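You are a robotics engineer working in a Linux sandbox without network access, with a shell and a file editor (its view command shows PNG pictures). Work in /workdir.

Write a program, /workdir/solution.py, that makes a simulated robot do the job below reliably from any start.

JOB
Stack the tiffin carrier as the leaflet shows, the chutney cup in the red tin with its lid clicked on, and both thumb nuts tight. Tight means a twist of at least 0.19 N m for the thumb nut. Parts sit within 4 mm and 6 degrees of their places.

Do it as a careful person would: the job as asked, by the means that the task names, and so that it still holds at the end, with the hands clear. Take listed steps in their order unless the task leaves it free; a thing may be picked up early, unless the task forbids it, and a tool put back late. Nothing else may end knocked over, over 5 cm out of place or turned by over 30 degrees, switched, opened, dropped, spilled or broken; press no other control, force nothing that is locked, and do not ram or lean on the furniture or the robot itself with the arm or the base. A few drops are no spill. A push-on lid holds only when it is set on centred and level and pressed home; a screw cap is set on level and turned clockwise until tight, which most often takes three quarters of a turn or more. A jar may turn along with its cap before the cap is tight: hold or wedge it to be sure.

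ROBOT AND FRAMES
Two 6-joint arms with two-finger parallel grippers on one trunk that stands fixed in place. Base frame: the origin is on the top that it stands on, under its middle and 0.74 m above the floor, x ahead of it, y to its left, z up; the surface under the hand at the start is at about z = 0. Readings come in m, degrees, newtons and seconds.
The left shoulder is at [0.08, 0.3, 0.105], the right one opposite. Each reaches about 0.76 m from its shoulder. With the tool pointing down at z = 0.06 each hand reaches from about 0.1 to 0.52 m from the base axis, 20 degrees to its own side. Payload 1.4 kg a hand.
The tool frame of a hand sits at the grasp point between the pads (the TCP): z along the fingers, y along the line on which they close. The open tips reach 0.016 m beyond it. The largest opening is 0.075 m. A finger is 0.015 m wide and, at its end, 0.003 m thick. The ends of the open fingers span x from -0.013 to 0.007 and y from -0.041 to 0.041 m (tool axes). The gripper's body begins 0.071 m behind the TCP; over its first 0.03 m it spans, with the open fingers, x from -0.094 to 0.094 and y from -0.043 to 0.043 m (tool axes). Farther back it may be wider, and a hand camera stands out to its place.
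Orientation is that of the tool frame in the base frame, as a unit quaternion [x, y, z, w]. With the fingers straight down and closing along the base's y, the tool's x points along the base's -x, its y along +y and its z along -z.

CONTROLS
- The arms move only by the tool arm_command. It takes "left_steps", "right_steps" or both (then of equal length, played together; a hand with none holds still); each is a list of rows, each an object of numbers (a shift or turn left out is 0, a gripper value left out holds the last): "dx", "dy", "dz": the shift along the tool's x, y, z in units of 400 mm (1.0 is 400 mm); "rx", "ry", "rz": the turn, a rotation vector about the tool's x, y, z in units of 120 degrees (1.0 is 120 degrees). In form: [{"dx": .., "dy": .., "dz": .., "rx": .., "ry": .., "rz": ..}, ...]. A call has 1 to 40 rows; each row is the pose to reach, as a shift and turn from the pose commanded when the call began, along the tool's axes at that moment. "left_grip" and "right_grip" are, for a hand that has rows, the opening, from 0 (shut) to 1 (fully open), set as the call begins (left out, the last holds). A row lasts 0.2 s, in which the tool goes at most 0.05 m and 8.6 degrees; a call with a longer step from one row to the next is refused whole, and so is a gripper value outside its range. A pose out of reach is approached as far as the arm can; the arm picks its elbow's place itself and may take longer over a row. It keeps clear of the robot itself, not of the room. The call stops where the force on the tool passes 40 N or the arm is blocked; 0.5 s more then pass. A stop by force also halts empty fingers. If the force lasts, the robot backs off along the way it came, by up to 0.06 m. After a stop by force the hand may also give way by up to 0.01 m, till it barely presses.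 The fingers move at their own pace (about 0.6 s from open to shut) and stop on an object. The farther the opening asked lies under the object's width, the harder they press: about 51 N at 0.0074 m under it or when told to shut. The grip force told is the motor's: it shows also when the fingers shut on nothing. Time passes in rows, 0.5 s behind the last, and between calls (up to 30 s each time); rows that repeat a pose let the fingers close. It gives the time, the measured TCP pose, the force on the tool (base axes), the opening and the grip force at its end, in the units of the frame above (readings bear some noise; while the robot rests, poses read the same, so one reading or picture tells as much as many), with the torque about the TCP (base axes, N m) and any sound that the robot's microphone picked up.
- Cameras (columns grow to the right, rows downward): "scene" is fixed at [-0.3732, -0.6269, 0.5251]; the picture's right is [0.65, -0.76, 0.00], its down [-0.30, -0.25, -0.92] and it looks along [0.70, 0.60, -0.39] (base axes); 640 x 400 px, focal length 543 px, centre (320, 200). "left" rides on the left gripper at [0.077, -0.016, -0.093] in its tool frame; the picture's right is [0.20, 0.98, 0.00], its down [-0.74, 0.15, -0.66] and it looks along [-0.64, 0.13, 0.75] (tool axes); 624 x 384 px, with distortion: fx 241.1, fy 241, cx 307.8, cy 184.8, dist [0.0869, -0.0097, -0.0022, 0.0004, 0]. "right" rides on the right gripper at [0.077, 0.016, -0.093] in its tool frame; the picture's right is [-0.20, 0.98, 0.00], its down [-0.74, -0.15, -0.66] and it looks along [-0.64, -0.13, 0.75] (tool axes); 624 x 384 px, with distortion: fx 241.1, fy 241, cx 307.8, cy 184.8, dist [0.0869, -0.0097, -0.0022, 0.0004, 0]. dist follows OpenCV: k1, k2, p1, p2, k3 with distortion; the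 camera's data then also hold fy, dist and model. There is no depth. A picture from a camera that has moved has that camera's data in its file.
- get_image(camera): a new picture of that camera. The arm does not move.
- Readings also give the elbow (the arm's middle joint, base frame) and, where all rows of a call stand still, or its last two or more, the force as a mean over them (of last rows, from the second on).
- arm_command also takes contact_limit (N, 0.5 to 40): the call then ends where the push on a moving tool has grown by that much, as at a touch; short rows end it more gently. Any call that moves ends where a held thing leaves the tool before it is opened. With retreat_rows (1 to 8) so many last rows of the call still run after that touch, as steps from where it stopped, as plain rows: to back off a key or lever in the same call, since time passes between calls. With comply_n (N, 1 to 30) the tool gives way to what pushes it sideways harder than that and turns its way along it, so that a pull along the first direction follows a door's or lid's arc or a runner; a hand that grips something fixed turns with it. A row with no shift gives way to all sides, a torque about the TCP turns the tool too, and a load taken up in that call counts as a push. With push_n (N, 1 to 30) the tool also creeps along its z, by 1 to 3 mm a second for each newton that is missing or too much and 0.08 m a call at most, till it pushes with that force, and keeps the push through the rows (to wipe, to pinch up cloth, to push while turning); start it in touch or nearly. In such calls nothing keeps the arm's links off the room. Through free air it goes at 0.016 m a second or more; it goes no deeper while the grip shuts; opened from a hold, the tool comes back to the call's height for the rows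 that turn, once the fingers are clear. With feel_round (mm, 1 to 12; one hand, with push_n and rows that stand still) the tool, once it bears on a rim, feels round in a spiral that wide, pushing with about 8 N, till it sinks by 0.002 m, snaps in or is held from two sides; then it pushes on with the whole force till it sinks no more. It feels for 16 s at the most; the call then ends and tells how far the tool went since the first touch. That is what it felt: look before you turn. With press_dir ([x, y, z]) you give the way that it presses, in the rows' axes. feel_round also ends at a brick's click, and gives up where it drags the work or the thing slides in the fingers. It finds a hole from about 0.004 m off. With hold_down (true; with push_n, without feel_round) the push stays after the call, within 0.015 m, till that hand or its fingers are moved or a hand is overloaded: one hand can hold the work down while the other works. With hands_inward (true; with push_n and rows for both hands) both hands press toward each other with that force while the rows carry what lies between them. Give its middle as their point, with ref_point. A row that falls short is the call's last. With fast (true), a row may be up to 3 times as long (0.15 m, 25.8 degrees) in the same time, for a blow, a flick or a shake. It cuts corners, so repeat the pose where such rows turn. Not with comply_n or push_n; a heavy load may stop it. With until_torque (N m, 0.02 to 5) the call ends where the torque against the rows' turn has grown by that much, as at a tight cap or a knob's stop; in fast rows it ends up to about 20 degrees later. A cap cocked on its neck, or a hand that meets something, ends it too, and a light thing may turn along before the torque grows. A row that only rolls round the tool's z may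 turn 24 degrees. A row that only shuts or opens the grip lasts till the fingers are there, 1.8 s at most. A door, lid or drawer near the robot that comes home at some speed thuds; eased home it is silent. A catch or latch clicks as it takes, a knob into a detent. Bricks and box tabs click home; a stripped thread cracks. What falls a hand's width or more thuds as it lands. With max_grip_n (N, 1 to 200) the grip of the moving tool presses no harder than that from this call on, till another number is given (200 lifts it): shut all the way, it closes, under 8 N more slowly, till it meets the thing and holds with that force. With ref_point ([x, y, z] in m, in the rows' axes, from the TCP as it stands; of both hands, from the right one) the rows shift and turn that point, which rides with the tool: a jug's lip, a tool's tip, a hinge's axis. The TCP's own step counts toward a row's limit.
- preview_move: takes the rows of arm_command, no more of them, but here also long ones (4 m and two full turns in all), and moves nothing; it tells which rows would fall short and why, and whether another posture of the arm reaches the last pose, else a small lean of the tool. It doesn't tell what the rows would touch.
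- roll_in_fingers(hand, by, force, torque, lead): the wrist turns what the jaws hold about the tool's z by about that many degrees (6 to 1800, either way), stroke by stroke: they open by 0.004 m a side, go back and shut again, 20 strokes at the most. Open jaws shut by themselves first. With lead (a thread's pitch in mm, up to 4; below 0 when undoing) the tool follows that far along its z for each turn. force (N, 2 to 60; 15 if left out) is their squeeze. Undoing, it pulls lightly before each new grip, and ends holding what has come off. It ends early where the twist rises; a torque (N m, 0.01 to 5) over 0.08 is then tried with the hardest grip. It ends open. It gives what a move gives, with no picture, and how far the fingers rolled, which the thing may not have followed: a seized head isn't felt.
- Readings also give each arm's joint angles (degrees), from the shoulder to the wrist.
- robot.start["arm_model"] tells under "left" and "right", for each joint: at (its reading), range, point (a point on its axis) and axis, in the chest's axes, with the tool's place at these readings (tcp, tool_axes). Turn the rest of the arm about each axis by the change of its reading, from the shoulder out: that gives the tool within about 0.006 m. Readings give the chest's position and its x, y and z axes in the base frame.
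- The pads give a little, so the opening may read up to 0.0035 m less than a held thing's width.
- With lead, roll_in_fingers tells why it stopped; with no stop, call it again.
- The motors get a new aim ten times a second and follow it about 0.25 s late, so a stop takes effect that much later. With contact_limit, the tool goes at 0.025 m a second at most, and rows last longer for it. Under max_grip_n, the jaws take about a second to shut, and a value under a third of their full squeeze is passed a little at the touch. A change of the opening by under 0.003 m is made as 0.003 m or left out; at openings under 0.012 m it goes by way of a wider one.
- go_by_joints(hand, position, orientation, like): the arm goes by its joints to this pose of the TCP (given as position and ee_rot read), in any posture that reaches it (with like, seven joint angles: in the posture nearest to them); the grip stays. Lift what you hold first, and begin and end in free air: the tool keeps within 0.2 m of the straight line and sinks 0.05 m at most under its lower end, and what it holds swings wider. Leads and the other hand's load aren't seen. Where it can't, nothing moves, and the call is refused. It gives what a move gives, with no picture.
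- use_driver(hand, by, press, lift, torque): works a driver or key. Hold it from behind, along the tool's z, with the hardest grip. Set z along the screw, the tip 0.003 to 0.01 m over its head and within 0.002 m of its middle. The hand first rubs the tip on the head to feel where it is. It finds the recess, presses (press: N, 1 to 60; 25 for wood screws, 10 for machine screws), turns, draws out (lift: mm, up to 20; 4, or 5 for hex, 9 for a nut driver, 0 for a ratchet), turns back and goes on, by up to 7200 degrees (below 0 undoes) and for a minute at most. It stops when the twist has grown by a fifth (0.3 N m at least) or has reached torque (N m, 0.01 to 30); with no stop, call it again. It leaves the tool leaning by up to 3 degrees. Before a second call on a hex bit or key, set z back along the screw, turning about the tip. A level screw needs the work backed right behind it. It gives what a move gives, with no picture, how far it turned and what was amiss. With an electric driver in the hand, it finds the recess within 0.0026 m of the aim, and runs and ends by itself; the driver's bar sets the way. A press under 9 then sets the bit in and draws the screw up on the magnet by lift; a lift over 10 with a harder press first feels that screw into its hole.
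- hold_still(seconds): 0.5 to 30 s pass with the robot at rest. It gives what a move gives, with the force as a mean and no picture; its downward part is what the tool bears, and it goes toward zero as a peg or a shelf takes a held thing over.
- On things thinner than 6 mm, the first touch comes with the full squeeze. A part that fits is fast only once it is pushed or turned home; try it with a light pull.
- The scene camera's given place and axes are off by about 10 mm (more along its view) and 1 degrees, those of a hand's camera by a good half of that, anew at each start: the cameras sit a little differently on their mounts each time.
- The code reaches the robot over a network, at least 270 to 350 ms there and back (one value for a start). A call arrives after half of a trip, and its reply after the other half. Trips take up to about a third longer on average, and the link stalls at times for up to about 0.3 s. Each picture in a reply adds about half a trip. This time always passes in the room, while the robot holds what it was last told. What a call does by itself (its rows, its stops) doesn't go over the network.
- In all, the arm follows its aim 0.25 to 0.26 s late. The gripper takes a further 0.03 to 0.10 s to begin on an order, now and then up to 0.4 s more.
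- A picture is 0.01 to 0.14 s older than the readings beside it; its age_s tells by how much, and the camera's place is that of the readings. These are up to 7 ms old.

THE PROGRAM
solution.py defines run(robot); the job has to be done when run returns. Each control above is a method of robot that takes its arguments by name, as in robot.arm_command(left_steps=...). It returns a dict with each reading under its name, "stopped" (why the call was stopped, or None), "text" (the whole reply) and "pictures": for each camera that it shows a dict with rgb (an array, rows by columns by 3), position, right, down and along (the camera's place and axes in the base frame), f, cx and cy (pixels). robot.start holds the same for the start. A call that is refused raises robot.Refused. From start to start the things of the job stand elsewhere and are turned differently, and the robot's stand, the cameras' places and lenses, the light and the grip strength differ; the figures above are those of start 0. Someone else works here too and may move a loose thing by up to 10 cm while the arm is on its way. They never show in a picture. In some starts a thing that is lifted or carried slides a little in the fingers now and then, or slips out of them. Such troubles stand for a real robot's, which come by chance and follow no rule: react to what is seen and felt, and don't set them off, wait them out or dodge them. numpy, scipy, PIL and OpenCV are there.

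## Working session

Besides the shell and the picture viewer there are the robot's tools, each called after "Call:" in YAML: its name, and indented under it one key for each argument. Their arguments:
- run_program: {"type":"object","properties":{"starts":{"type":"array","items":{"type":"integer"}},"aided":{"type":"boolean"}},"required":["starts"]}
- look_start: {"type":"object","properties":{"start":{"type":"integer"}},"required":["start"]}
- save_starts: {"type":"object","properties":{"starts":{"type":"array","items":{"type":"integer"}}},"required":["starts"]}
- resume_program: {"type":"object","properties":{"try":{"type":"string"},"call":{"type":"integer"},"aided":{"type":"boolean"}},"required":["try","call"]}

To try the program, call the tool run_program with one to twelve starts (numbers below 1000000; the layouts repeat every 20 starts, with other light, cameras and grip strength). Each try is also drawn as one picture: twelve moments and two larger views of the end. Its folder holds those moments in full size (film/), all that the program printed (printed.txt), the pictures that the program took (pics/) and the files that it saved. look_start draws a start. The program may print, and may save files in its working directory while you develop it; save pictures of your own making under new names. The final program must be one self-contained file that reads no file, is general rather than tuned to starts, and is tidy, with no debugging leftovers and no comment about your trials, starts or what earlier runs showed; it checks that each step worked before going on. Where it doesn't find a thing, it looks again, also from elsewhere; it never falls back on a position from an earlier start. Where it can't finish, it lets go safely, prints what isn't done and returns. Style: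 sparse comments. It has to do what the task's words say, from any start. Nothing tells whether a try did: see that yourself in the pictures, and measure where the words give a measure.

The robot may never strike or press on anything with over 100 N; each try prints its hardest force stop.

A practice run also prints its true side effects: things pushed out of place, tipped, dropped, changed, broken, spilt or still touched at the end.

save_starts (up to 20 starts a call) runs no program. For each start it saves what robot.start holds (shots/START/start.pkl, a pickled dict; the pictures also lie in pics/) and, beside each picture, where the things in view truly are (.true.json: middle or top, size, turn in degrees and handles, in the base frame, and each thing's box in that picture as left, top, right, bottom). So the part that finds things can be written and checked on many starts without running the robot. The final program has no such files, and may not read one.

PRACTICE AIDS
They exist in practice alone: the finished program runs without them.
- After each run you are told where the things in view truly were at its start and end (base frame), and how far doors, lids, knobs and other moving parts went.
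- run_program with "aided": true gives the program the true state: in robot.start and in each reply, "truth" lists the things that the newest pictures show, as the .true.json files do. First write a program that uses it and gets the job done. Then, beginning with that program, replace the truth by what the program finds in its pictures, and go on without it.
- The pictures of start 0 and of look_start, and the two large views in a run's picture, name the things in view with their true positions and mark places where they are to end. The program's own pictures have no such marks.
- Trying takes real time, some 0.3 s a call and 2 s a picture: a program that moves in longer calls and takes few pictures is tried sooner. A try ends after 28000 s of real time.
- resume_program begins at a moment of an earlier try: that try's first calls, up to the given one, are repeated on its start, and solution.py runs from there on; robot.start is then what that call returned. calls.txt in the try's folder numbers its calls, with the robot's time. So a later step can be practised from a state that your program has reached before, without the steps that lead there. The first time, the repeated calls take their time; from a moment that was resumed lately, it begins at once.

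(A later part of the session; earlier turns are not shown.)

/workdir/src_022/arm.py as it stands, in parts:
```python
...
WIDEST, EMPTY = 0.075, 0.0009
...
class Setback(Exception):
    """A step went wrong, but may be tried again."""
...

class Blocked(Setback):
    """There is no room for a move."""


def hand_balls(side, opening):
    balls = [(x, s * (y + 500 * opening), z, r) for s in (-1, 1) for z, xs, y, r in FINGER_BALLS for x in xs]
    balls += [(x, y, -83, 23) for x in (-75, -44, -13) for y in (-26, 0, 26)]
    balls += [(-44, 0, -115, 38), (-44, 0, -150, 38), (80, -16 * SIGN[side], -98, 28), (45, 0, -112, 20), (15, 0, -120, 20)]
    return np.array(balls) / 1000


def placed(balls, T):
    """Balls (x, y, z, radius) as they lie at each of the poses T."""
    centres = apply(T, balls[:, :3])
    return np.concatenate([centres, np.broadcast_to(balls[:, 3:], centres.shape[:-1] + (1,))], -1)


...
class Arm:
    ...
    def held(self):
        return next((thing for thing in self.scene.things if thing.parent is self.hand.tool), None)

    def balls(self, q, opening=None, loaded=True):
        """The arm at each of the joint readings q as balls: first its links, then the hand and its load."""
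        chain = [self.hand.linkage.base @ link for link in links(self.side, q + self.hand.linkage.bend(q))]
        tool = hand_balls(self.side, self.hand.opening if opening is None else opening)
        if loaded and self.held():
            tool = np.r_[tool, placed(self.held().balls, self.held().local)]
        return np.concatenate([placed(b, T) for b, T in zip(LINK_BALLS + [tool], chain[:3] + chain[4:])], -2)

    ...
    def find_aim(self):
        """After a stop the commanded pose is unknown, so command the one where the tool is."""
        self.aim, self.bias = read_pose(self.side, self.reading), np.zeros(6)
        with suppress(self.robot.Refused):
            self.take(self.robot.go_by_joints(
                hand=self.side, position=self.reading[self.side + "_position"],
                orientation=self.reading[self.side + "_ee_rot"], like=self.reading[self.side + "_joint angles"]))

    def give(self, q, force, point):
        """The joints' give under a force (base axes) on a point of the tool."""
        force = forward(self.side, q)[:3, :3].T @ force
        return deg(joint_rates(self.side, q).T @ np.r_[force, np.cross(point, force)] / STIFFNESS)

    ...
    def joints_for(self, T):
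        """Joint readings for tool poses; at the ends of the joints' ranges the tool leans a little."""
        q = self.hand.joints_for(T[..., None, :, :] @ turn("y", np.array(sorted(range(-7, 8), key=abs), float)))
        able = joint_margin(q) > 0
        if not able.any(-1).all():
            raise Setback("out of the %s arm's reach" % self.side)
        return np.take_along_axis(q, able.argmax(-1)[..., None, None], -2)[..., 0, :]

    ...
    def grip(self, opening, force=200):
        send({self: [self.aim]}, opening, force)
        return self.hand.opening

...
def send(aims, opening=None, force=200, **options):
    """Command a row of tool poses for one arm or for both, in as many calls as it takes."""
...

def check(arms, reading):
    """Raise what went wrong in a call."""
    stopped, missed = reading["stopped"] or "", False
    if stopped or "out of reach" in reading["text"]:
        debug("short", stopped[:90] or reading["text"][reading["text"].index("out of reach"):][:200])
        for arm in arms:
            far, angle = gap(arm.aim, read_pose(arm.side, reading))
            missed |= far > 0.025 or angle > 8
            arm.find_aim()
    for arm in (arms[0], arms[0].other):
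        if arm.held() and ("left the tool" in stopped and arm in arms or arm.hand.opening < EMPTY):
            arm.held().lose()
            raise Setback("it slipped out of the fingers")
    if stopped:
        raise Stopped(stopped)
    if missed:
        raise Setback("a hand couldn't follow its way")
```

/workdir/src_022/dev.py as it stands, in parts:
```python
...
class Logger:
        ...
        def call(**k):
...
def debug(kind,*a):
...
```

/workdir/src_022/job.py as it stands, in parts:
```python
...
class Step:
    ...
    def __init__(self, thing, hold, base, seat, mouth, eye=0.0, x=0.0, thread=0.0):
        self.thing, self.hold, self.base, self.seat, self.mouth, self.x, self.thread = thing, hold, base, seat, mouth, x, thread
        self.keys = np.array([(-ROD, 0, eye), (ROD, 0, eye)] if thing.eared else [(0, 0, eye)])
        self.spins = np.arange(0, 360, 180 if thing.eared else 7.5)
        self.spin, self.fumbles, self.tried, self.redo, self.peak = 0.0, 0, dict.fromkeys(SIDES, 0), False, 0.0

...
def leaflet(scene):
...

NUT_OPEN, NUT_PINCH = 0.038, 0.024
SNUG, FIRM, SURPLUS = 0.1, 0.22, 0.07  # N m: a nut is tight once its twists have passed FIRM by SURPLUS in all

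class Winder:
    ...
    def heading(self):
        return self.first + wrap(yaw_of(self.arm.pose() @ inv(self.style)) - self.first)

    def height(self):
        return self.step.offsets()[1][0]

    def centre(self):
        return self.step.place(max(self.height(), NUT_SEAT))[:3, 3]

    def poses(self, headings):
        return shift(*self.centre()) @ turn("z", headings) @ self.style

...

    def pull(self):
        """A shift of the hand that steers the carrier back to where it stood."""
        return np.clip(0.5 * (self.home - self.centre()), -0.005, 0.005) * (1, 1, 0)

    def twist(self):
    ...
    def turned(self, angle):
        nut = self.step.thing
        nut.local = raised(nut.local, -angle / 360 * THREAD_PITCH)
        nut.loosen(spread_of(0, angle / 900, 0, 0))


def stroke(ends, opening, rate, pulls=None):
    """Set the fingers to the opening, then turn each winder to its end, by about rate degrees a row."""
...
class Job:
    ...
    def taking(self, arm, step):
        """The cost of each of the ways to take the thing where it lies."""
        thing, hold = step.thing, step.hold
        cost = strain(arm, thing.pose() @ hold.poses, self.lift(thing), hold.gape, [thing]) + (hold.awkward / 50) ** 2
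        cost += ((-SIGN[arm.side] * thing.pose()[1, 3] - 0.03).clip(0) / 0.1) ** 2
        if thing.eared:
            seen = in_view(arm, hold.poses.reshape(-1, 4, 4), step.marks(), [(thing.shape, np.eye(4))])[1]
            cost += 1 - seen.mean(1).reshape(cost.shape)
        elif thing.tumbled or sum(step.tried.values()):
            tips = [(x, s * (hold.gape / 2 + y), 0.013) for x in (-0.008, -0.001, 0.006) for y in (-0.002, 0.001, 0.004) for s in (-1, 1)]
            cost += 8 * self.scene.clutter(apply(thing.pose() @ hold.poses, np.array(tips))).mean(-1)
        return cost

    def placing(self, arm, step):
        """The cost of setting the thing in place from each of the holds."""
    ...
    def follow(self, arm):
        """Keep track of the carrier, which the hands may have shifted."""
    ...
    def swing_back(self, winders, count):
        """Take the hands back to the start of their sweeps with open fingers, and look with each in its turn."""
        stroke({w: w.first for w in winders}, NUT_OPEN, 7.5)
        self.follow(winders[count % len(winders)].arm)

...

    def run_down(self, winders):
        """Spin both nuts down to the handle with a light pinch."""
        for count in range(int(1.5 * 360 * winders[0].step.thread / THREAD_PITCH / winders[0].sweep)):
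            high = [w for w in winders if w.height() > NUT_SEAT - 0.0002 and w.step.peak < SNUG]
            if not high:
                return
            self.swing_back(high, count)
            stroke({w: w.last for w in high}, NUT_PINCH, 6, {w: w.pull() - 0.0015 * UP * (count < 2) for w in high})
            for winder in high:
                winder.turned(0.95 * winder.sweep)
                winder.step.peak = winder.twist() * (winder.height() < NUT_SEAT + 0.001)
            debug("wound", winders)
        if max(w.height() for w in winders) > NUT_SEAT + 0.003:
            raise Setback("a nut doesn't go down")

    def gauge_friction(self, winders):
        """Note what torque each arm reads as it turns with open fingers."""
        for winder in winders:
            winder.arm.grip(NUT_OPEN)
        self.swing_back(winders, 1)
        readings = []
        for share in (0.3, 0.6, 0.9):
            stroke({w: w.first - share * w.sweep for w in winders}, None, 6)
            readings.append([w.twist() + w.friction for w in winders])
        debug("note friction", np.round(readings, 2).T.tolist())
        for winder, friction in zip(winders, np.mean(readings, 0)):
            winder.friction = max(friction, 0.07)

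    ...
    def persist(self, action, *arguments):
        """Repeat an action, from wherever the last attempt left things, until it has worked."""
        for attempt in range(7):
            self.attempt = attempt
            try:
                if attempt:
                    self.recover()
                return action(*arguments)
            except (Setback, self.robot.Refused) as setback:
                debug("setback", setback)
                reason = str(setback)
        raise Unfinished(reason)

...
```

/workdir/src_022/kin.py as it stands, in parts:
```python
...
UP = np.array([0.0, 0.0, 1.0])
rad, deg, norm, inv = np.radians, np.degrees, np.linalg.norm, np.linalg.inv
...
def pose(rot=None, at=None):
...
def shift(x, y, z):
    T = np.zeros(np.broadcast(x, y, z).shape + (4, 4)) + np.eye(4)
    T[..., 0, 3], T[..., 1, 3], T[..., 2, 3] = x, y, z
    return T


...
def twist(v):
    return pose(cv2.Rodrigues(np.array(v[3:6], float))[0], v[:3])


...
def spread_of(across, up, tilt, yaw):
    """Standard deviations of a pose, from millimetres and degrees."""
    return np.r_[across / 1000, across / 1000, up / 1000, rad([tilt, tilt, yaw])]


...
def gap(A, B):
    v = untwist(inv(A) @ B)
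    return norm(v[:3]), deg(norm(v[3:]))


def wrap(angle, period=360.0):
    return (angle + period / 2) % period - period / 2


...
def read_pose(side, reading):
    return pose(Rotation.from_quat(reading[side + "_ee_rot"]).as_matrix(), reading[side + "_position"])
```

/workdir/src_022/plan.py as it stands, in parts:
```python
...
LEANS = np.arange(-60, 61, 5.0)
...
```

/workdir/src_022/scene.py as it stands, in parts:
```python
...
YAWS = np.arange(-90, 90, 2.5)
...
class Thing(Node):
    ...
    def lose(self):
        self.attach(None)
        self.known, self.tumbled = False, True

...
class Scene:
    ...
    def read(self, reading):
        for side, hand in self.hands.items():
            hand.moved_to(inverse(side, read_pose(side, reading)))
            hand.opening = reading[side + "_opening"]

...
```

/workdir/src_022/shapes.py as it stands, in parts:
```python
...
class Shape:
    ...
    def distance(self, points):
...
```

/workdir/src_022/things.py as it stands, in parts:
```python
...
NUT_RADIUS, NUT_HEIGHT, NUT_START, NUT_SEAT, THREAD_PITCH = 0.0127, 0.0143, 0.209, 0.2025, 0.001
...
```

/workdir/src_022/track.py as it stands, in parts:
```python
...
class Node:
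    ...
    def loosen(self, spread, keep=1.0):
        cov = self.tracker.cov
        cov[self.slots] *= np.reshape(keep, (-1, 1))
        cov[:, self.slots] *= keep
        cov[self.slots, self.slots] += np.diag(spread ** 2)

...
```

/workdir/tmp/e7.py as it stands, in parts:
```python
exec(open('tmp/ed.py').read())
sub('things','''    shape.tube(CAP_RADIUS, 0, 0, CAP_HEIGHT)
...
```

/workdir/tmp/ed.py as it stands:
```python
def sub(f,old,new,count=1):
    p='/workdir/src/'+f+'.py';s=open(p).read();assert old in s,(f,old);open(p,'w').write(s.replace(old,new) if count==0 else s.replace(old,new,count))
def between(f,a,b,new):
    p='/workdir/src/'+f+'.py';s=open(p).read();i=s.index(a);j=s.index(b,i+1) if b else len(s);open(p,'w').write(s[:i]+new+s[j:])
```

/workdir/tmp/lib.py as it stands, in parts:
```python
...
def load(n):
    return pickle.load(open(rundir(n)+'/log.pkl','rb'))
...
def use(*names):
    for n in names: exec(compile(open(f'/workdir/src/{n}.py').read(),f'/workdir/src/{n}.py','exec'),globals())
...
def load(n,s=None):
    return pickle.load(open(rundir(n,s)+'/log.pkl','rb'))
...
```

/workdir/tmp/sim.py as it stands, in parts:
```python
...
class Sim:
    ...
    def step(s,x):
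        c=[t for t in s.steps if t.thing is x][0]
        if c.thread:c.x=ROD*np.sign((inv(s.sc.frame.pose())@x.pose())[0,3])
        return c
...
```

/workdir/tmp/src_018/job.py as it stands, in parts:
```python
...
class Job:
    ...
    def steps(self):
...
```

```bash
cd /workdir; export OMP_NUM_THREADS=1; cat > tmp/e1.py <<'EOF'
exec(open('tmp/ed.py').read())
sub('arm','''class Blocked(Setback):''','''class Slipped(Stopped):
    """What the fingers held has left them."""


class Blocked(Setback):''')
between('arm','def check(arms, reading):',None,'''def check(arms, reading):
    """Raise what went wrong in a call."""
    stopped, missed, both = reading["stopped"] or "", False, (arms[0], arms[0].other)
    if stopped or "out of reach" in reading["text"]:
        debug("short", stopped[:90] or reading["text"][reading["text"].index("out of reach"):][:200])
        missed = any(np.greater(gap(arm.aim, read_pose(arm.side, reading)), (0.025, 8)).any() for arm in arms)
        for arm in both if stopped else arms:
            arm.reading = arms[0].reading
            arm.find_aim()
    slipped = "left the tool" in stopped
    for arm in both:
        if arm.held() and (slipped and arm in arms or arm.hand.opening < EMPTY):
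            arm.held().lose()
            raise Slipped("it slipped out of the fingers")
    if stopped:
        raise (Slipped if slipped else Stopped)(stopped)
    if missed:
        raise Setback("a hand couldn't follow its way")
''')
sub('job','''        self.spin, self.fumbles, self.tried''','''        fingers = placed(hand_balls("left", hold.gape), hold.poses)
        self.snags = (thing.shape.distance(fingers[..., :3].reshape(-1, 3)).reshape(fingers.shape[:-1]) - fingers[..., 3]).min(-1) < 0.002
        self.spin, self.fumbles, self.tried''')
EOF
python tmp/e1.py; cat tmp/lib.py; cat > tmp/t40.py <<'EOF'
exec(open('tmp/lib.py').read());use('kin','shapes','things','picture','track','scene','arm','plan','job','dev')
start=pickle.load(open('shots/0/start.pkl','rb'));sc=Scene(start);t=time.time();steps=leaflet(sc);print(time.time()-t)
np.set_printoptions(precision=0,suppress=True,linewidth=250)
for st in steps[3:9]:
    f=placed(hand_balls("left", st.hold.gape), st.hold.poses)
    d=(st.thing.shape.distance(f[..., :3].reshape(-1, 3)).reshape(f.shape[:-1]) - f[..., 3]).min(-1)*1000
    print(st.thing.name,d.shape,st.snags.mean())
    if st.thing is sc.handle:
        print(LEANS);print(d[0].reshape(41,25)[::2])
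    else:
        for k in (0,6,12): print(k*7.5,d[k])
EOF
python tmp/t40.py
```

```text
import pickle,cv2,numpy as np,glob,sys
np.set_printoptions(precision=4,suppress=True,linewidth=200)
def rundir(n):
    return glob.glob(f'/workdir/runs/{int(n):03d}_*')[0]
def load(n):
    return pickle.load(open(rundir(n)+'/log.pkl','rb'))
def pics(n):
    out=[];last=None
    for i,(name,k,r,note) in enumerate(load(n)):
        if 'left_position' in r:last=r
        for c,p in (r.get('pictures') or {}).items():
            p=dict(p)
            if p['rgb'].ndim<3:p['rgb']=cv2.imdecode(p['rgb'],1)
            p.update(cam=c,call=i,reading=last,truth=r.get('truth'),note=note);out.append(p)
    return out
def sheet(ims,cols,path='/workdir/tmp/a.png',scale=1):
    h=max(i.shape[0] for i in ims);w=max(i.shape[1] for i in ims)
    S=np.zeros((h*((len(ims)+cols-1)//cols),w*cols,3),np.uint8)
    for k,i in enumerate(ims):S[k//cols*h:k//cols*h+i.shape[0],k%cols*w:k%cols*w+i.shape[1]]=i
    if scale!=1:S=cv2.resize(S,None,fx=scale,fy=scale,interpolation=cv2.INTER_CUBIC if scale>1 else cv2.INTER_AREA)
    cv2.imwrite(path,S[:,:,::-1])
def use(*names):
    for n in names: exec(compile(open(f'/workdir/src/{n}.py').read(),f'/workdir/src/{n}.py','exec'),globals())
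def rundir(n,s=None):
    return sorted(glob.glob(f'/workdir/runs/{int(n):03d}_start'+('*' if s is None else str(s))))[0]
def starts(n):
    return sorted(int(d.split('start')[-1]) for d in glob.glob(f'/workdir/runs/{int(n):03d}_start*'))
def load(n,s=None):
    return pickle.load(open(rundir(n,s)+'/log.pkl','rb'))
def pics(n,s=None):
    out=[];last=None
    for i,(name,k,r,note) in enumerate(load(n,s)):
        if 'left_position' in r:last=r
        for c,p in (r.get('pictures') or {}).items():
            p=dict(p)
            if p['rgb'].ndim<3:p['rgb']=cv2.imdecode(p['rgb'],1)
            p.update(cam=c,call=i,reading=last,truth=r.get('truth'),note=note);out.append(p)
    return out
def stated(p):
    return pose(Rotation.from_matrix(np.c_[p['right'],p['down'],p['along']]).as_matrix(),p['position'])
def dots(im,uv,col,s=1,r=0):
    for u in np.asarray(uv).reshape(-1,2):
        c=((u+.5)*s-.5)
        if np.abs(c).max()<1e4: cv2.circle(im,tuple((c*16).astype(int).tolist()),int(r*16)+6,col,-1,cv2.LINE_AA,4)
def big(rgb,s=2,gamma=.7):
    return cv2.resize((255*(rgb/255.)**gamma).astype(np.uint8),None,fx=s,fy=s,interpolation=cv2.INTER_CUBIC)
0.27857351303100586
red tin (48, 50) 0.4583333333333333
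0.0 [-6. -5. -5. -4. -4. -5. -2.  1.  2.  4.  6.  7.  8.  8.  8.  8.  9.  9.  8.  7.  7.  6.  6.  5.  3. -6. -5. -5. -4. -4. -5. -2.  1.  2.  4.  6.  7.  8.  8.  8.  8.  9.  9.  8.  7.  7.  6.  6.  5.  3.]
45.0 [-6. -5. -5. -4. -4. -5. -2.  1.  2.  4.  6.  7.  8.  8.  8.  8.  9.  9.  8.  7.  7.  6.  6.  5.  3. -6. -5. -5. -4. -4. -5. -2.  1.  2.  4.  6.  7.  8.  8.  8.  8.  9.  9.  8.  7.  7.  6.  6.  5.  3.]
90.0 [-6. -5. -5. -4. -4. -5. -3. -3. -2. -2. -3. -2. -2. -1. -1. -2. -2. -3. -4. -4. -4. -4. -4. -4. -4. -6. -5. -5. -4. -4. -5. -3. -3. -2. -2. -3. -2. -2. -1. -1. -2. -2. -3. -4. -4. -4. -4. -4. -4. -4.]
chutney cup (48, 68) 0.0
0.0 [7. 7. 7. 7. 7. 7. 7. 7. 7. 7. 7. 7. 7. 7. 7. 7. 7. 7. 7. 7. 7. 7. 7. 7. 7. 7. 7. 7. 7. 7. 7. 7. 7. 7. 7. 7. 7. 7. 7. 7. 7. 7. 7. 7. 7. 7. 7. 7. 7. 7. 7. 7. 7. 7. 7. 7. 7. 7. 7. 7. 7. 7. 7. 7. 7. 7. 7. 7.]
45.0 [7. 7. 7. 7. 7. 7. 7. 7. 7. 7. 7. 7. 7. 7. 7. 7. 7. 7. 7. 7. 7. 7. 7. 7. 7. 7. 7. 7. 7. 7. 7. 7. 7. 7. 7. 7. 7. 7. 7. 7. 7. 7. 7. 7. 7. 7. 7. 7. 7. 7. 7. 7. 7. 7. 7. 7. 7. 7. 7. 7. 7. 7. 7. 7. 7. 7. 7. 7.]
90.0 [7. 7. 7. 7. 7. 7. 7. 7. 7. 7. 7. 7. 7. 7. 7. 7. 7. 7. 7. 7. 7. 7. 7. 7. 7. 7. 7. 7. 7. 7. 7. 7. 7. 7. 7. 7. 7. 7. 7. 7. 7. 7. 7. 7. 7. 7. 7. 7. 7. 7. 7. 7. 7. 7. 7. 7. 7. 7. 7. 7. 7. 7. 7. 7. 7. 7. 7. 7.]
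cup lid (48, 68) 0.0
0.0 [7. 7. 7. 7. 7. 7. 7. 7. 7. 7. 7. 7. 7. 7. 7. 7. 7. 7. 7. 7. 7. 7. 7. 7. 7. 7. 7. 7. 7. 7. 7. 7. 7. 7. 7. 7. 7. 7. 7. 7. 7. 7. 7. 7. 7. 7. 7. 7. 7. 7. 7. 7. 7. 7. 7. 7. 7. 7. 7. 7. 7. 7. 7. 7. 7. 7. 7. 7.]
45.0 [7. 7. 7. 7. 7. 7. 7. 7. 7. 7. 7. 7. 7. 7. 7. 7. 7. 7. 7. 7. 7. 7. 7. 7. 7. 7. 7. 7. 7. 7. 7. 7. 7. 7. 7. 7. 7. 7. 7. 7. 7. 7. 7. 7. 7. 7. 7. 7. 7. 7. 7. 7. 7. 7. 7. 7. 7. 7. 7. 7. 7. 7. 7. 7. 7. 7. 7. 7.]
90.0 [7. 7. 7. 7. 7. 7. 7. 7. 7. 7. 7. 7. 7. 7. 7. 7. 7. 7. 7. 7. 7. 7. 7. 7. 7. 7. 7. 7. 7. 7. 7. 7. 7. 7. 7. 7. 7. 7. 7. 7. 7. 7. 7. 7. 7. 7. 7. 7. 7. 7. 7. 7. 7. 7. 7. 7. 7. 7. 7. 7. 7. 7. 7. 7. 7. 7. 7. 7.]
tiffin lid (48, 68) 0.7438725490196079
0.0 [-6. -6. -2.  1.  1.  1.  0.  0.  0.  1.  2.  3.  4.  4.  4.  5.  5.  5.  5.  5.  5.  5.  5.  5.  4. -6. -5. -4. -4. -3. -3. -3. -3. -3. -3. -3. -3. -3.  3. -4. -6. -5. -6. -5. -4. -3. -4. -4. -4. -4. -6. -6. -6.  4. -1. -6. -6. -6. -4. -4. -3. -4.
 -4. -4. -4. -6. -6. -6.]
45.0 [-6. -6. -2.  1.  1.  1.  0.  0.  0.  1.  2.  3.  4.  4.  4.  5.  5.  5.  5.  5.  5.  5.  5.  5.  4. -6. -5. -4. -4. -3. -3. -3. -3. -3. -3. -3. -3. -3.  3.  0. -6. -5. -6. -5. -4. -3. -4. -4. -4. -4. -6. -6. -6.  4.  2. -6. -6. -6. -4. -4. -3. -4.
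 -4. -4. -4. -6. -6. -6.]
90.0 [-6. -6. -2.  1.  1.  1.  0.  0.  0.  1.  2.  3.  4.  4.  4.  5.  5.  5.  5.  5.  5.  5.  5.  5.  4. -6. -5. -4. -4. -3. -3. -3. -3. -3. -3. -3. -3. -3.  3.  3. -6. -5. -6. -5. -4. -3. -4. -4. -4. -4. -6. -6. -6.  4.  3. -6. -6. -6. -4. -4. -3. -4.
 -4. -4. -4. -6. -6. -6.]
handle (2, 1025) 0.16585365853658537
[-60. -55. -50. -45. -40. -35. -30. -25. -20. -15. -10.  -5.   0.   5.  10.  15.  20.  25.  30.  35.  40.  45.  50.  55.  60.]
[[-11. -10. -10.  -7.  -6.  -6.  -1.   0.   4.   4.   4.   6.   7.   7.   7.   6.   5.   4.   3.   4.   4.   4.   3.  -0.  -1.]
 [ -9. -10.  -8.  -5.  -5.  -1.   2.   5.   7.   7.   7.   8.   8.   8.   8.   8.   8.   7.   7.   7.   7.   7.   7.   4.   2.]
 [ -9.  -8.  -4.  -3.  -2.   3.   5.   8.   8.   8.   8.   8.   8.   8.   8.   8.   8.   8.   8.   8.   8.   8.   8.   7.   5.]
 [ -8.  -6.  -3.  -1.   1.   6.   8.   8.   8.   8.   8.   8.   8.   8.   8.   8.   8.   8.   8.   8.   8.   8.   8.   8.   8.]
 [ -9.  -6.  -4.  -4.   0.   5.   7.   8.   8.   8.   8.   8.   8.   8.   8.   8.   8.   8.   8.   8.   8.   8.   8.   8.   8.]
 [ -9.  -5.  -4.  -2.   3.   8.   8.   8.   8.   8.   8.   8.   8.   8.   8.   8.   8.   8.   8.   8.   8.   8.   8.   8.   8.]
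 [ -8.  -5.  -4.   2.   7.   8.   8.   8.   8.   8.   8.   8.   8.   8.   8.   8.   8.   8.   8.   8.   8.   8.   8.   8.   8.]
 [ -7.  -4.   0.   6.   8.   8.   8.   8.   8.   8.   8.   8.   8.   8.   8.   8.   8.   8.   8.   8.   8.   8.   8.   8.   8.]
 [ -2.   1.   4.   8.   8.   8.   8.   8.   8.   8.   8.   8.   8.   8.   8.   8.   8.   8.   8.   8.   8.   8.   8.   8.   8.]
 [  3.   4.   8.   8.   8.   8.   8.   8.   8.   8.   8.   8.   8.   8.   8.   8.   8.   8.   8.   8.   8.   8.   8.   8.   8.]
 [  6.   7.   8.   8.   8.   8.   8.   8.   8.   8.   8.   8.   8.   8.   8.   8.   8.   8.   8.   8.   8.   8.   8.   8.   8.]
 [  3.   4.   8.   8.   8.   8.   8.   8.   8.   8.   8.   8.   8.   8.   8.   8.   8.   8.   8.   8.   8.   8.   8.   8.   8.]
 [ -2.   1.   4.   8.   8.   8.   8.   8.   8.   8.   8.   8.   8.   8.   8.   8.   8.   8.   8.   8.   8.   8.   8.   8.   8.]
 [ -7.  -4.   0.   6.   8.   8.   8.   8.   8.   8.   8.   8.   8.   8.   8.   8.   8.   8.   8.   8.   8.   8.   8.   8.   8.]
 [ -8.  -5.  -4.   2.   7.   8.   8.   8.   8.   8.   8.   8.   8.   8.   8.   8.   8.   8.   8.   8.   8.   8.   8.   8.   8.]
 [ -9.  -5.  -4.  -2.   3.   8.   8.   8.   8.   8.   8.   8.   8.   8.   8.   8.   8.   8.   8.   8.   8.   8.   8.   8.   8.]
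 [ -9.  -6.  -4.  -4.   0.   5.   7.   8.   8.   8.   8.   8.   8.   8.   8.   8.   8.   8.   8.   8.   8.   8.   8.   8.   8.]
 [ -8.  -6.  -3.  -1.   1.   6.   8.   8.   8.   8.   8.   8.   8.   8.   8.   8.   8.   8.   8.   8.   8.   8.   8.   8.   8.]
 [ -9.  -8.  -4.  -3.  -2.   3.   5.   8.   8.   8.   8.   8.   8.   8.   8.   8.   8.   8.   8.   8.   8.   8.   8.   7.   5.]
 [ -9. -10.  -8.  -5.  -5.  -1.   2.   5.   7.   7.   7.   8.   8.   8.   8.   8.   8.   7.   7.   7.   7.   7.   7.   4.   2.]
 [-11. -10. -10.  -7.  -6.  -6.  -1.   0.   4.   4.   4.   6.   7.   7.   7.   6.   5.   4.   3.   4.   4.   4.   3.  -0.  -1.]]
first thumb nut (48, 68) 0.0
0.0 [7. 7. 7. 7. 7. 7. 7. 7. 7. 7. 7. 7. 7. 7. 7. 7. 7. 7. 7. 7. 7. 7. 7. 7. 7. 7. 7. 7. 7. 7. 7. 7. 7. 7. 7. 7. 7. 7. 7. 7. 7. 7. 7. 7. 7. 7. 7. 7. 7. 7. 7. 7. 7. 7. 7. 7. 7. 7. 7. 7. 7. 7. 7. 7. 7. 7. 7. 7.]
45.0 [7. 7. 7. 7. 7. 7. 7. 7. 7. 7. 7. 7. 7. 7. 7. 7. 7. 7. 7. 7. 7. 7. 7. 7. 7. 7. 7. 7. 7. 7. 7. 7. 7. 7. 7. 7. 7. 7. 7. 7. 7. 7. 7. 7. 7. 7. 7. 7. 7. 7. 7. 7. 7. 7. 7. 7. 7. 7. 7. 7. 7. 7. 7. 7. 7. 7. 7. 7.]
90.0 [7. 7. 7. 7. 7. 7. 7. 7. 7. 7. 7. 7. 7. 7. 7. 7. 7. 7. 7. 7. 7. 7. 7. 7. 7. 7. 7. 7. 7. 7. 7. 7. 7. 7. 7. 7. 7. 7. 7. 7. 7. 7. 7. 7. 7. 7. 7. 7. 7. 7. 7. 7. 7. 7. 7. 7. 7. 7. 7. 7. 7. 7. 7. 7. 7. 7. 7. 7.]
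```

```bash
cd /workdir; for n in "tin" "tiffin lid" "handle"; do echo $n; cat runs/0{17,18,19,20,21,22}_start*/trace.txt | grep " grasp " | grep "$n off" | grep -oE "lean -?[0-9]+" | sort | uniq -c | sort -k3 -n | tr '\n' ';'; echo; done; grep -n "def leaning" -A4 src/kin.py
```

```text
tin
     10 lean 30;     15 lean 35;      9 lean 40;      5 lean 45;      1 lean 50;
tiffin lid
      4 lean 30;      2 lean 35;      4 lean 40;      2 lean 45;
handle
      2 lean 28;      1 lean 29;      1 lean 30;      2 lean 31;      3 lean 32;      1 lean 33;      1 lean 41;
99:def leaning(lean):
100-    """Fingers down, leaning toward x about the line on which they close."""
101-    return turn("y", 180 - lean)
102-
103-cat: 'runs/021_start*/trace.txt': No such file or directory
cat: 'runs/021_start*/trace.txt': No such file or directory
cat: 'runs/021_start*/trace.txt': No such file or directory
```

```bash
cd /workdir; export OMP_NUM_THREADS=1; cat > tmp/e2.py <<'EOF'
exec(open('tmp/ed.py').read())
sub('job','''        fingers = placed(hand_balls("left", hold.gape), hold.poses)
        self.snags = (thing.shape.distance(fingers[..., :3].reshape(-1, 3)).reshape(fingers.shape[:-1]) - fingers[..., 3]).min(-1) < 0.002
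''','''        balls = placed(hand_balls("left", hold.gape), hold.poses).reshape(-1, 4)
        self.snags = (thing.shape.distance(balls[:, :3]) < balls[:, 3] + 0.001).reshape(*hold.poses.shape[:2], -1).any(-1)
''')
sub('job','''.mean(-1)
        return cost

    def placing''','''.mean(-1)
        return np.where(step.snags, np.inf, cost)

    def placing''')
sub('job','''NUT_OPEN, NUT_PINCH = 0.038, 0.024
''','''NUT_OPEN, NUT_PINCH, NUT_CLASP = 0.038, 0.024, 0.022
''')
sub('job','''    def pull(self):
        """A shift of the hand that steers the carrier back to where it stood."""
        return np.clip(0.5 * (self.home - self.centre()), -0.005, 0.005) * (1, 1, 0)
''','''    def way_home(self):
        return (self.home - self.centre()) * (1, 1, 0)

    def pull(self):
        """A shift of the hand that steers the carrier back to where it stood."""
        return np.clip(0.5 * self.way_home(), -0.005, 0.005)
''')
between('job','    def run_down(self, winders):','    def gauge_friction','''    def put_back(self, winders):
        """Slide the carrier back to where it stood, with most of its weight borne by the nuts."""
        stroke({w: (w.first + w.last) / 2 for w in winders}, NUT_OPEN, 7.5)
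        self.follow(winders[0].arm)
        shares = np.r_[np.zeros(6), np.linspace(0, 1, 10), np.ones(6)]
        lifts, aims = np.r_[0, 0, 0, 1, 2, np.full(13, 2.5), 1.5, 0.5, 0, 0], {}
        for w in winders:
            path = w.arm.joints_for(shift(*np.outer(w.way_home(), shares)) @ w.poses(w.heading()))
            aims[w.arm] = w.arm.aims(path - np.outer(lifts, w.arm.give(w.arm.q, -UP, np.zeros(3))))
        before, frame = [w.arm.pose()[:3, 3] for w in winders], self.scene.frame
        with suppress(Slipped):
            send(aims, NUT_CLASP)
        moved = np.mean([w.arm.pose()[:3, 3] for w in winders], 0) - np.mean(before, 0)
        frame.local = shift(*0.8 * moved * (1, 1, 0)) @ frame.local
        frame.loosen(spread_of(4, 0, 0, 6))
        for winder in winders:
            winder.arm.grip(NUT_OPEN)
        for arm in self.arms:
            self.follow(arm)
        debug("wound", winders)

    def run_down(self, winders):
        """Spin both nuts down to the handle with a light pinch."""
        for count in range(int(1.5 * 360 * winders[0].step.thread / THREAD_PITCH / winders[0].sweep)):
            high = [w for w in winders if w.height() > NUT_SEAT - 0.0002 and w.step.peak < SNUG]
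            if not high:
                return
            if count % 3 == 2 and max(norm(w.way_home()) for w in winders) > 0.012:
                debug("note put back", [np.round(w.way_home() * 1000).tolist() for w in winders])
                self.put_back(winders)
            self.swing_back(high, count)
            with suppress(Slipped):
                stroke({w: w.last for w in high}, NUT_PINCH, 6, {w: w.pull() - 0.0015 * UP * (count < 2) for w in high})
            for winder in high:
                winder.turned(0.95 * (winder.first - winder.heading()))
                winder.step.peak = winder.twist() * (winder.height() < NUT_SEAT + 0.001)
            debug("wound", winders)
        if max(w.height() for w in winders) > NUT_SEAT + 0.003:
            raise Setback("a nut doesn't go down")

''')
sub('job','for attempt in range(7):','for attempt in range(10):')
EOF
python tmp/e2.py; grep -n "def spread_of" -A4 src/*.py; grep -n "def shift" -A8 src/kin.py;  grep -E "setback|refound|choose|grasp|lifted|SNAP" runs/022_start36/trace.txt | cut -c1-200 | head -70
```

```text
src/kin.py:61:def spread_of(across, up, tilt, yaw):
src/kin.py-62-    """Standard deviations of a pose, from millimetres and degrees."""
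src/kin.py-63-    return np.r_[across / 1000, across / 1000, up / 1000, rad([tilt, tilt, yaw])]
src/kin.py-64-
src/kin.py-65-
30:def shift(x, y, z):
31-    T = np.zeros(np.broadcast(x, y, z).shape + (4, 4)) + np.eye(4)
32-    T[..., 0, 3], T[..., 1, 3], T[..., 2, 3] = x, y, z
33-    return T
34-
35-
36-def turn(axis, angle):
37-    i, j = ((1, 2), (2, 0), (0, 1))["xyz".index(axis)]
38-    c, s = np.cos(rad(angle)), np.sin(rad(angle))
  33   97.9 SNAP green tin 33
  33   97.9 choose green tin [np.float64(inf), np.float64(1.16)]
  41  136.4 grasp right green tin off [ 0.1  0.3  0.2 -0.  -0.1  0.2] lean 30 open 24.2 [ 442.9 -570.4    3.7  -85.8    0.2] [442, -570, 4, 52, -86, 0]
  44  139.8 lifted right green tin off [-0.4 -0.3  0.7 -1.4 -0.3  2.4] lean 30 open 2.4 [ 443.1 -572.2   57.6  -84.5    2.5] [443, -571, 56, 109, -85, 2]
  83  220.4 SNAP blue tin 83
  83  220.4 choose blue tin [np.float64(3.73), np.float64(2.67)]
  91  247.3 grasp right blue tin off [-0.8  0.8  0.  -0.2  0.  -0.1] lean 30 open 23.8 [274.4 161.3   4.8 -48.8   1. ] [275, 161, 3, 55, -49, 2]
  94  250.7 lifted right blue tin off [-0.   0.1  1.8  0.5  0.2  1.9] lean 30 open 2.9 [275.6 162.2  55.6 -47.    1. ] [275, 161, 53, 106, -47, 1]
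 127  318.2 SNAP yellow tin 127
 127  318.2 choose yellow tin [np.float64(inf), np.float64(0.95)]
 132  335.3 grasp right yellow tin off [ 0.2 -0.8  0.8  0.   0.3  0.1] lean 30 open 24.5 [ 298.7 -391.7    4.1  -92.7    0.2] [298, -392, 4, 52, -93, 0]
 135  338.9 lifted right yellow tin off [ 1.5 -0.3 -0.3 -1.5 -0.  -0.9] lean 30 open 2.4 [ 297.6 -392.2   55.4  -94.3    1. ] [298, -391, 54, 104, -94, 1]
 167  399.4 SNAP red tin 167
 167  399.4 choose red tin [np.float64(2.86), np.float64(1.73)]
 178  430.8 grasp right red tin off [ 0.4  0.   1.1  0.  -0.   0.1] lean 30 open 24.2 [441.2 121.7   2.9 -83.6   0.1] [441, 120, 4, 52, -84, 0]
 181  434.2 lifted right red tin off [-0.5  0.   0.   0.3 -0.1  1.2] lean 30 open 2.6 [441.3 122.7  52.6 -82.4   0.3] [440, 121, 54, 103, -82, 1]
 214  499.0 SNAP chutney cup 214
 214  499.0 choose chutney cup [np.float64(inf), np.float64(0.62)]
 224  529.8 grasp right chutney cup off [ 0.8 -1.   0.4  0.  -0.1  0.2] lean 30 open 60.5 [487.5 -36.9   2.9  -0.    0.5] [488, -38, 4, 28, -74, 0]
 227  534.9 lifted right chutney cup off [ 2.8  0.7  0.6  0.4 -1.5  0. ] lean 30 open 42.2 [486.7 -38.8  78.4   0.1   2.5] [485, -38, 79, 103, -74, 0]
 267  602.9 SNAP cup lid 267
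 267  602.9 choose cup lid [np.float64(inf), np.float64(2.71)]
 276  633.1 grasp right cup lid off [-1.   0.1 -1.3 -0.   0.1 -0. ] lean 30 open 66.2 [385.1 -14.7   3.9   0.    0.2] [384, -16, 4, 14, -90, 0]
 279  639.1 setback it slipped out of the fingers
 287  660.6 refound cup lid [370.3 -33.2   4.9  -0.    0.6] [369, -32, 4, 14, -92, 0]
 287  660.6 choose cup lid [np.float64(inf), np.float64(3.54)]
 296  685.1 grasp right cup lid off [ 0.5 -0.5 -0.  -0.   0.2  0.2] lean 35 open 65.8 [370.5 -32.2   3.5   0.    0.3] [369, -32, 4, 14, -92, 0]
 299  689.9 lifted right cup lid off [ 0.6  0.4 -0.9  0.2  1.3  0.1] lean 35 open 49.9 [369.9 -32.5  92.8   0.3   0.9] [366, -33, 92, 103, -92, 1]
 345  776.5 SNAP tiffin lid 345
 345  776.5 choose tiffin lid [np.float64(inf), np.float64(0.95)]
 354  798.4 grasp right tiffin lid off [-0.5 -0.9 -1.6  0.1 -0.  -0. ] lean 30 open 38.9 [ 443.9 -394.1    2.8   85.9    0.3] [442, -392, 4, 29, -94, 0]
 357  802.3 lifted right tiffin lid off [-0.5  0.6 -1.3  0.7 -0.4  0.2] lean 30 open 20.6 [ 444.4 -394.8   73.5   86.4    1. ] [442, -392, 73, 99, -94, 0]
 389  860.1 SNAP handle 389
 389  860.1 choose handle [np.float64(inf), np.float64(1.37)]
 397  879.7 grasp right handle off [ 0.2  0.6 -0.4 -0.3 -0.2  0.4] lean 30 open 31.7 [ 298.6 -571.4    4.2   97.9    0.5] [298, -570, 4, 45, -82, 0]
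 400  883.1 lifted right handle off [-0.1  0.6  0.8 -1.7 -1.   1.1] lean 30 open 13.2 [ 295.6 -568.6   59.1   97.7    2.5] [297, -568, 56, 99, -82, 3]
 439  951.3 SNAP first thumb nut 439
 439  951.3 choose first thumb nut [np.float64(inf), np.float64(1.12)]
 446  976.5 grasp right first thumb nut off [-0.2 -0.1 -0.7  0.1 -0.1  0.2] lean 30 open 41.3 [319.7 -14.6   4.4  -0.    0.2] [319, -16, 4, 19, -90, 0]
 449  980.6 setback it slipped out of the fingers
 458 1005.7 refound first thumb nut [311.8 -20.1   4.5   0.    2. ] [311, -22, 4, 19, -82, 0]
 458 1005.7 choose first thumb nut [np.float64(inf), np.float64(1.08)]
 468 1037.4 grasp right first thumb nut off [-0.5 -0.1 -0.5  0.1 -0.1  0. ] lean 30 open 41.3 [311.3 -20.6   4.4   0.    1.7] [311, -22, 4, 19, -82, 0]
 471 1041.8 lifted right first thumb nut off [-0.5  0.3 -0.   0.2  0.3 -0. ] lean 30 open 25.0 [309.6 -24.1  87.4   0.2   1.9] [308, -24, 85, 100, -81, 1]
 508 1121.6 SNAP second thumb nut 508
 508 1121.6 choose second thumb nut [np.float64(inf), np.float64(1.01)]
 515 1148.5 grasp right second thumb nut off [ 1.1  0.3 -1.2  0.1  0.1  0.1] lean 35 open 41.8 [247.9 -31.5   5.1   0.    0.3] [247, -33, 4, 19, 57, 0]
 518 1152.6 lifted right second thumb nut off [ 1.   0.4 -1.1  0.3  0.1  0. ] lean 35 open 24.7 [247.5 -31.   90.3   0.3   0.5] [247, -33, 88, 103, 57, 0]
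 541 1200.8 SNAP tightening the nuts 541
 569 1269.6 setback stopped in row 6 (left hand): the held thing left the tool; the commanded pose is now the measured one
 577 1291.6 refound tiffin lid [ 411.4 -179.   173.1   20.     0.3] [410, -180, 173, 198, -160, 0]
```

```bash
cd /workdir; grep -E "setback|refound|choose|grasp|lifted|SNAP|relay" runs/022_start29/trace.txt | cut -c1-200 | head -32
```

```text
  39  140.2 refound second thumb nut [222.6 164.4   5.9  -0.    0. ] [223, 165, 4, 19, 121, 0]
  39  140.2 SNAP green tin 39
  39  140.2 choose green tin [np.float64(inf), np.float64(1.49)]
  42  151.5 refound green tin [ 344.  -326.     4.   -77.5    0. ] [346, -328, 4, 52, -78, 0]
  42  151.5 setback the green tin has been moved
  42  151.5 choose green tin [np.float64(inf), np.float64(1.49)]
  46  160.1 setback the green tin has been moved
  47  162.5 choose green tin [np.float64(inf), np.float64(3.24)]
  51  174.3 setback the green tin has been moved
  52  177.0 choose green tin [np.float64(inf), np.float64(3.9)]
  60  197.3 grasp right green tin off [-0.6  0.6  0.1 -0.1 -0.  -0. ] lean 35 open 23.9 [ 343.3 -326.9    4.   -78.3    0.6] [346, -328, 4, 52, -78, 0]
  63  200.7 lifted right green tin off [-0.5  1.3  0.   2.4  0.1 -1.2] lean 35 open 2.7 [ 339.9 -324.4   54.7  -77.9    2.3] [341, -326, 50, 107, -78, 3]
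  90  265.9 SNAP blue tin 90
  90  265.9 choose blue tin [np.float64(2.41), np.float64(inf)]
 100  296.6 grasp left blue tin off [14.4  1.4 -7.4 -0.9  3.   1.5] lean 45 open 23.7 [246.3 319.1   5.6  85.3   0.4] [248, 329, 4, 52, -96, 0]
 100  296.6 setback the hand can't get to the blue tin
 101  298.5 choose blue tin [np.float64(3.65), np.float64(inf)]
 109  321.8 grasp left blue tin off [-0.2  0.6 -0.  -0.3  0.1  0.1] lean 45 open 23.8 [245.7 326.3   5.9  84.1   0.5] [248, 329, 4, 52, -96, 0]
 112  325.2 lifted left blue tin off [ 0.7  0.3 -1.6  1.2  0.2  1.2] lean 45 open 3.5 [242.  327.7  58.2  86.    1.5] [245, 327, 55, 106, -93, 1]
 144  401.5 SNAP yellow tin 144
 144  401.5 choose yellow tin [np.float64(4.25), np.float64(1.64)]
 150  420.4 grasp right yellow tin off [-1.2  1.1 -0.5 -0.   0.  -0.2] lean 40 open 23.7 [ 231.5 -195.8    4.   -85.4    0.6] [233, -196, 4, 52, -85, 0]
 153  423.9 lifted right yellow tin off [-0.6  0.9 -1.2  1.  -0.1  1.7] lean 40 open 2.7 [ 229.2 -196.8   54.9  -83.4    0.6] [232, -197, 54, 102, -83, 0]
 191  509.0 SNAP red tin 191
 191  509.0 choose red tin [np.float64(1.01), np.float64(inf)]
 196  525.5 grasp left red tin off [-0.8  0.2 -0.5 -0.1  0.1  0.1] lean 35 open 23.5 [390.  319.5   3.7 -83.8   0.7] [392, 320, 4, 52, -84, 0]
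 199  528.9 lifted left red tin off [ 0.3  0.5 -2.4  2.  -0.   2.6] lean 35 open 2.1 [386.2 317.7  52.9 -80.8   1.6] [388, 318, 52, 102, -81, 1]
 232  597.3 SNAP chutney cup 232
 232  597.3 choose chutney cup [np.float64(0.51), np.float64(3.71)]
 237  612.0 grasp left chutney cup off [ 0.3 -0.8 -0.4 -0.3  0.2 -0.1] lean 30 open 59.8 [412.4 186.    3.5  -0.    0.1] [415, 185, 4, 28, -90, 0]
 240  616.7 lifted left chutney cup off [ 1.3 -0.7 -2.3 -0.3 -2.8 -0.1] lean 30 open 43.3 [410.7 188.3  76.8   0.1   3.2] [411, 189, 77, 102, -90, 1]
 271  668.3 SNAP cup lid 271
```

```bash
cd /workdir; export OMP_NUM_THREADS=1; cat tmp/off.py; cat > tmp/t41.py <<'EOF'
exec(open('tmp/lib.py').read());use('kin','shapes','things','picture','track','scene')
for d in sorted(glob.glob('runs/02[02]_start*')):
    f=sorted(glob.glob(d+'/snap_*.pkl'),key=lambda x:int(x.split('_')[-1][:-4]))[0]
    s=pickle.load(open(f,'rb'));out=[]
    for n in s['nodes']:
        if 'votes' in n and np.any(n['votes']):
            v=n['votes'];r=np.abs(wrap(YAWS-YAWS[v.argmax()],180))>10;out.append(round(v.max()-v[r].max()))
    print(d,out)
EOF
python tmp/t41.py
```

```text
# offline harness: restore(run,start,snap) then feed(calls)
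exec(open('tmp/lib.py').read());use('kin','shapes','things','picture','track','scene','arm','plan','job','dev')
class R:Refused=KeyError
def restore(run,start,snap):
    global L,LG,JOB,sc
    L=load(run,start);r=R();r.start=None;LG=Logger(r);JOB=resume(LG,f'{run:03d}_start{start}',snap);sc=JOB.scene;TRACE.clear()
    return sc
def feed(calls,things=None):
    for c in calls:
        sc.read(next(L[i][2] for i in range(c,-1,-1) if 'left_position' in L[i][2]))
        for side,p in L[c][2]['pictures'].items():
            LG.truth=L[c][2].get('truth') or [];sc.see(side,dict(p,rgb=cv2.imdecode(p['rgb'],1)),sc.things if things is None else things)
def show(thing,pictures,Ts,half=40,cols=4):
    ims=[]
    for T in Ts:
      for p in pictures:
        C=T if T.ndim==2 else None;C=inv(p.camera)@T;u=p.project(apply(C,[(0,0,thing.height/2)]))[0].astype(int);k=300/(2*half)
        im=cv2.resize(np.pad(p.rgb.astype(np.uint8),((300,300),(300,300),(0,0)))[u[1]+300-half:u[1]+300+half,u[0]+300-half:u[0]+300+half],(300,300),interpolation=cv2.INTER_CUBIC)
        dots(im,p.project(apply(C,p.trace(thing.shape,C,[])[0]))-(u-half),(255,0,255),k,.8);ims.append(im)
    sheet(ims,cols)
runs/020_start0 [20, 20, 14, 16, 74, 14]
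runs/020_start3 [24, 16, 24, 21, 80, 15]
runs/020_start5 [20, 28, 23, 17, 65, 26]
runs/020_start6 [24, 28, 27, 20, 23, 21]
runs/022_start22 [35, 15, 40, 13, 74, 12]
runs/022_start25 [15, 15, 14, 30, 62, 19]
runs/022_start29 [23, 22, 39, 33, 85, 23]
runs/022_start36 [16, 38, 20, 19, 75, 15]
```

```bash
cd /workdir; for f in runs/0[0-2]*_start*/trace.txt; do grep -H -B3 -A0 "setback it slipped" $f | grep -E "slipped|grasp|lifted|play|short" | cut -c1-170; done | tail -50; ls runs | tr '\n' ' '
```

```text
runs/019_start0/trace.txt- 378  909.3   play r [ 24.   3. 129.   4.  18.  20.] err [-0.06 -0.1  -0.06  0.13  0.06 -0.05] s [0 0 0 0 0 0] mm [ 0.2 -0.6  0.8] bias [-0.07  
runs/019_start0/trace.txt- 378  909.3 grasp right tiffin lid off [-0.6 -0.5 -0.5  0.1 -0.  -0. ] lean 40 open 39.4 [ 443.2 -189.3    3.1   87.2    0.3] [442, -189, 4, 29,
runs/019_start0/trace.txt- 380  913.2 short stopped in row 7 (right hand): the held thing left the tool; the commanded pose is now the
runs/019_start0/trace.txt: 381  914.2 setback it slipped out of the fingers
runs/019_start0/trace.txt-1151 2745.8   play r [ 59.  24.  46.  75.   5. -10.] err [-0.33 -0.68  2.87  2.08 -1.28  0.3 ] s [0 0 0 0 0 0] mm [ -8.7 -11.4 -14.2] bias [-0.5
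runs/019_start0/trace.txt-1152 2748.3 short stopped in row 5 (right hand): the held thing left the tool; the commanded pose is now the
runs/019_start0/trace.txt:1153 2749.4 setback it slipped out of the fingers
runs/019_start1/trace.txt- 564 1323.8   play r [72. 31. 89. 48. 41. 72.] err [-0.08 -0.17  0.39 -0.47  0.14  0.05] s [0 0 0 0 0 0] mm [ 0.9 -0.4 -0.2] bias [-0.1  -0.33  
runs/019_start1/trace.txt- 564 1323.8 grasp right second thumb nut off [-0.7 -0.3  0.7 -0.1 -0.2  0.3] lean 40 open 41.4 [277.8  72.8   6.4  -0.    0.3] [277, 73, 4, 19, 
runs/019_start1/trace.txt- 566 1328.3 short stopped in row 7 (right hand): the held thing left the tool; the commanded pose is now the
runs/019_start1/trace.txt: 567 1329.3 setback it slipped out of the fingers
runs/019_start3/trace.txt- 682 1710.2 short stopped in row 15 (left hand): the held thing left the tool; the commanded pose is now the
runs/019_start3/trace.txt: 683 1711.2 setback it slipped out of the fingers
runs/020_start5/trace.txt- 293  973.8 lifted right second thumb nut off [-0.4 -0.9  0.1  0.6 -0.9 -0.4] lean 35 open 28.9 [254.3  94.2  66.    0.5   5.2] [252, 96, 66, 82
runs/020_start5/trace.txt: 294  982.0 setback it slipped out of the fingers
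runs/022_start36/trace.txt- 276  633.1   play r [48. 32. 86. 53. 30. 77.] err [-0.01 -0.07 -0.29  0.31 -0.08 -0.08] s [0 0 0 0 0 0] mm [0.1 0.3 1.7] bias [ 0.12  0.11 -0.
runs/022_start36/trace.txt- 276  633.1 grasp right cup lid off [-1.   0.1 -1.3 -0.   0.1 -0. ] lean 30 open 66.2 [385.1 -14.7   3.9   0.    0.2] [384, -16, 4, 14, -90, 0]
runs/022_start36/trace.txt- 278  637.9 short stopped in row 10 (right hand): the held thing left the tool; the commanded pose is now th
runs/022_start36/trace.txt: 279  639.1 setback it slipped out of the fingers
runs/022_start36/trace.txt- 446  976.5   play r [ 43.  17. 109.  34. -24. -50.] err [-0.03 -0.14  0.06 -0.08  0.03  0.25] s [0 0 0 0 0 0] mm [ 0.2 -0.1  0.6] bias [-0.02 
runs/022_start36/trace.txt- 446  976.5 grasp right first thumb nut off [-0.2 -0.1 -0.7  0.1 -0.1  0.2] lean 30 open 41.3 [319.7 -14.6   4.4  -0.    0.2] [319, -16, 4, 19,
runs/022_start36/trace.txt- 448  979.6 short stopped in row 5 (right hand): the held thing left the tool; the commanded pose is now the
runs/022_start36/trace.txt: 449  980.6 setback it slipped out of the fingers
002_start1 003_start0 004_start2 005_start0 005_start1 005_start12 005_start15 005_start16 005_start17 005_start19 005_start3 005_start4 005_start5 005_start7 005_start9 006_start2 007_start2 008_start2 011_start3 011_start5 012_start3 012_start5 013_start0 013_start3 013_start5 013_start7 014_start1 014_start3 014_start5 014_start7 015_start5 016_start5 017_start5 018_start5 019_start0 019_start1 019_start12 019_start3 020_start0 020_start3 020_start5 020_start6 022_start22 022_start25 022_start29 022_start36 999_start0 999_start1 999_start2 999_start3 999_start4 999_start5 999_start6 999_start7 999_start8 
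```

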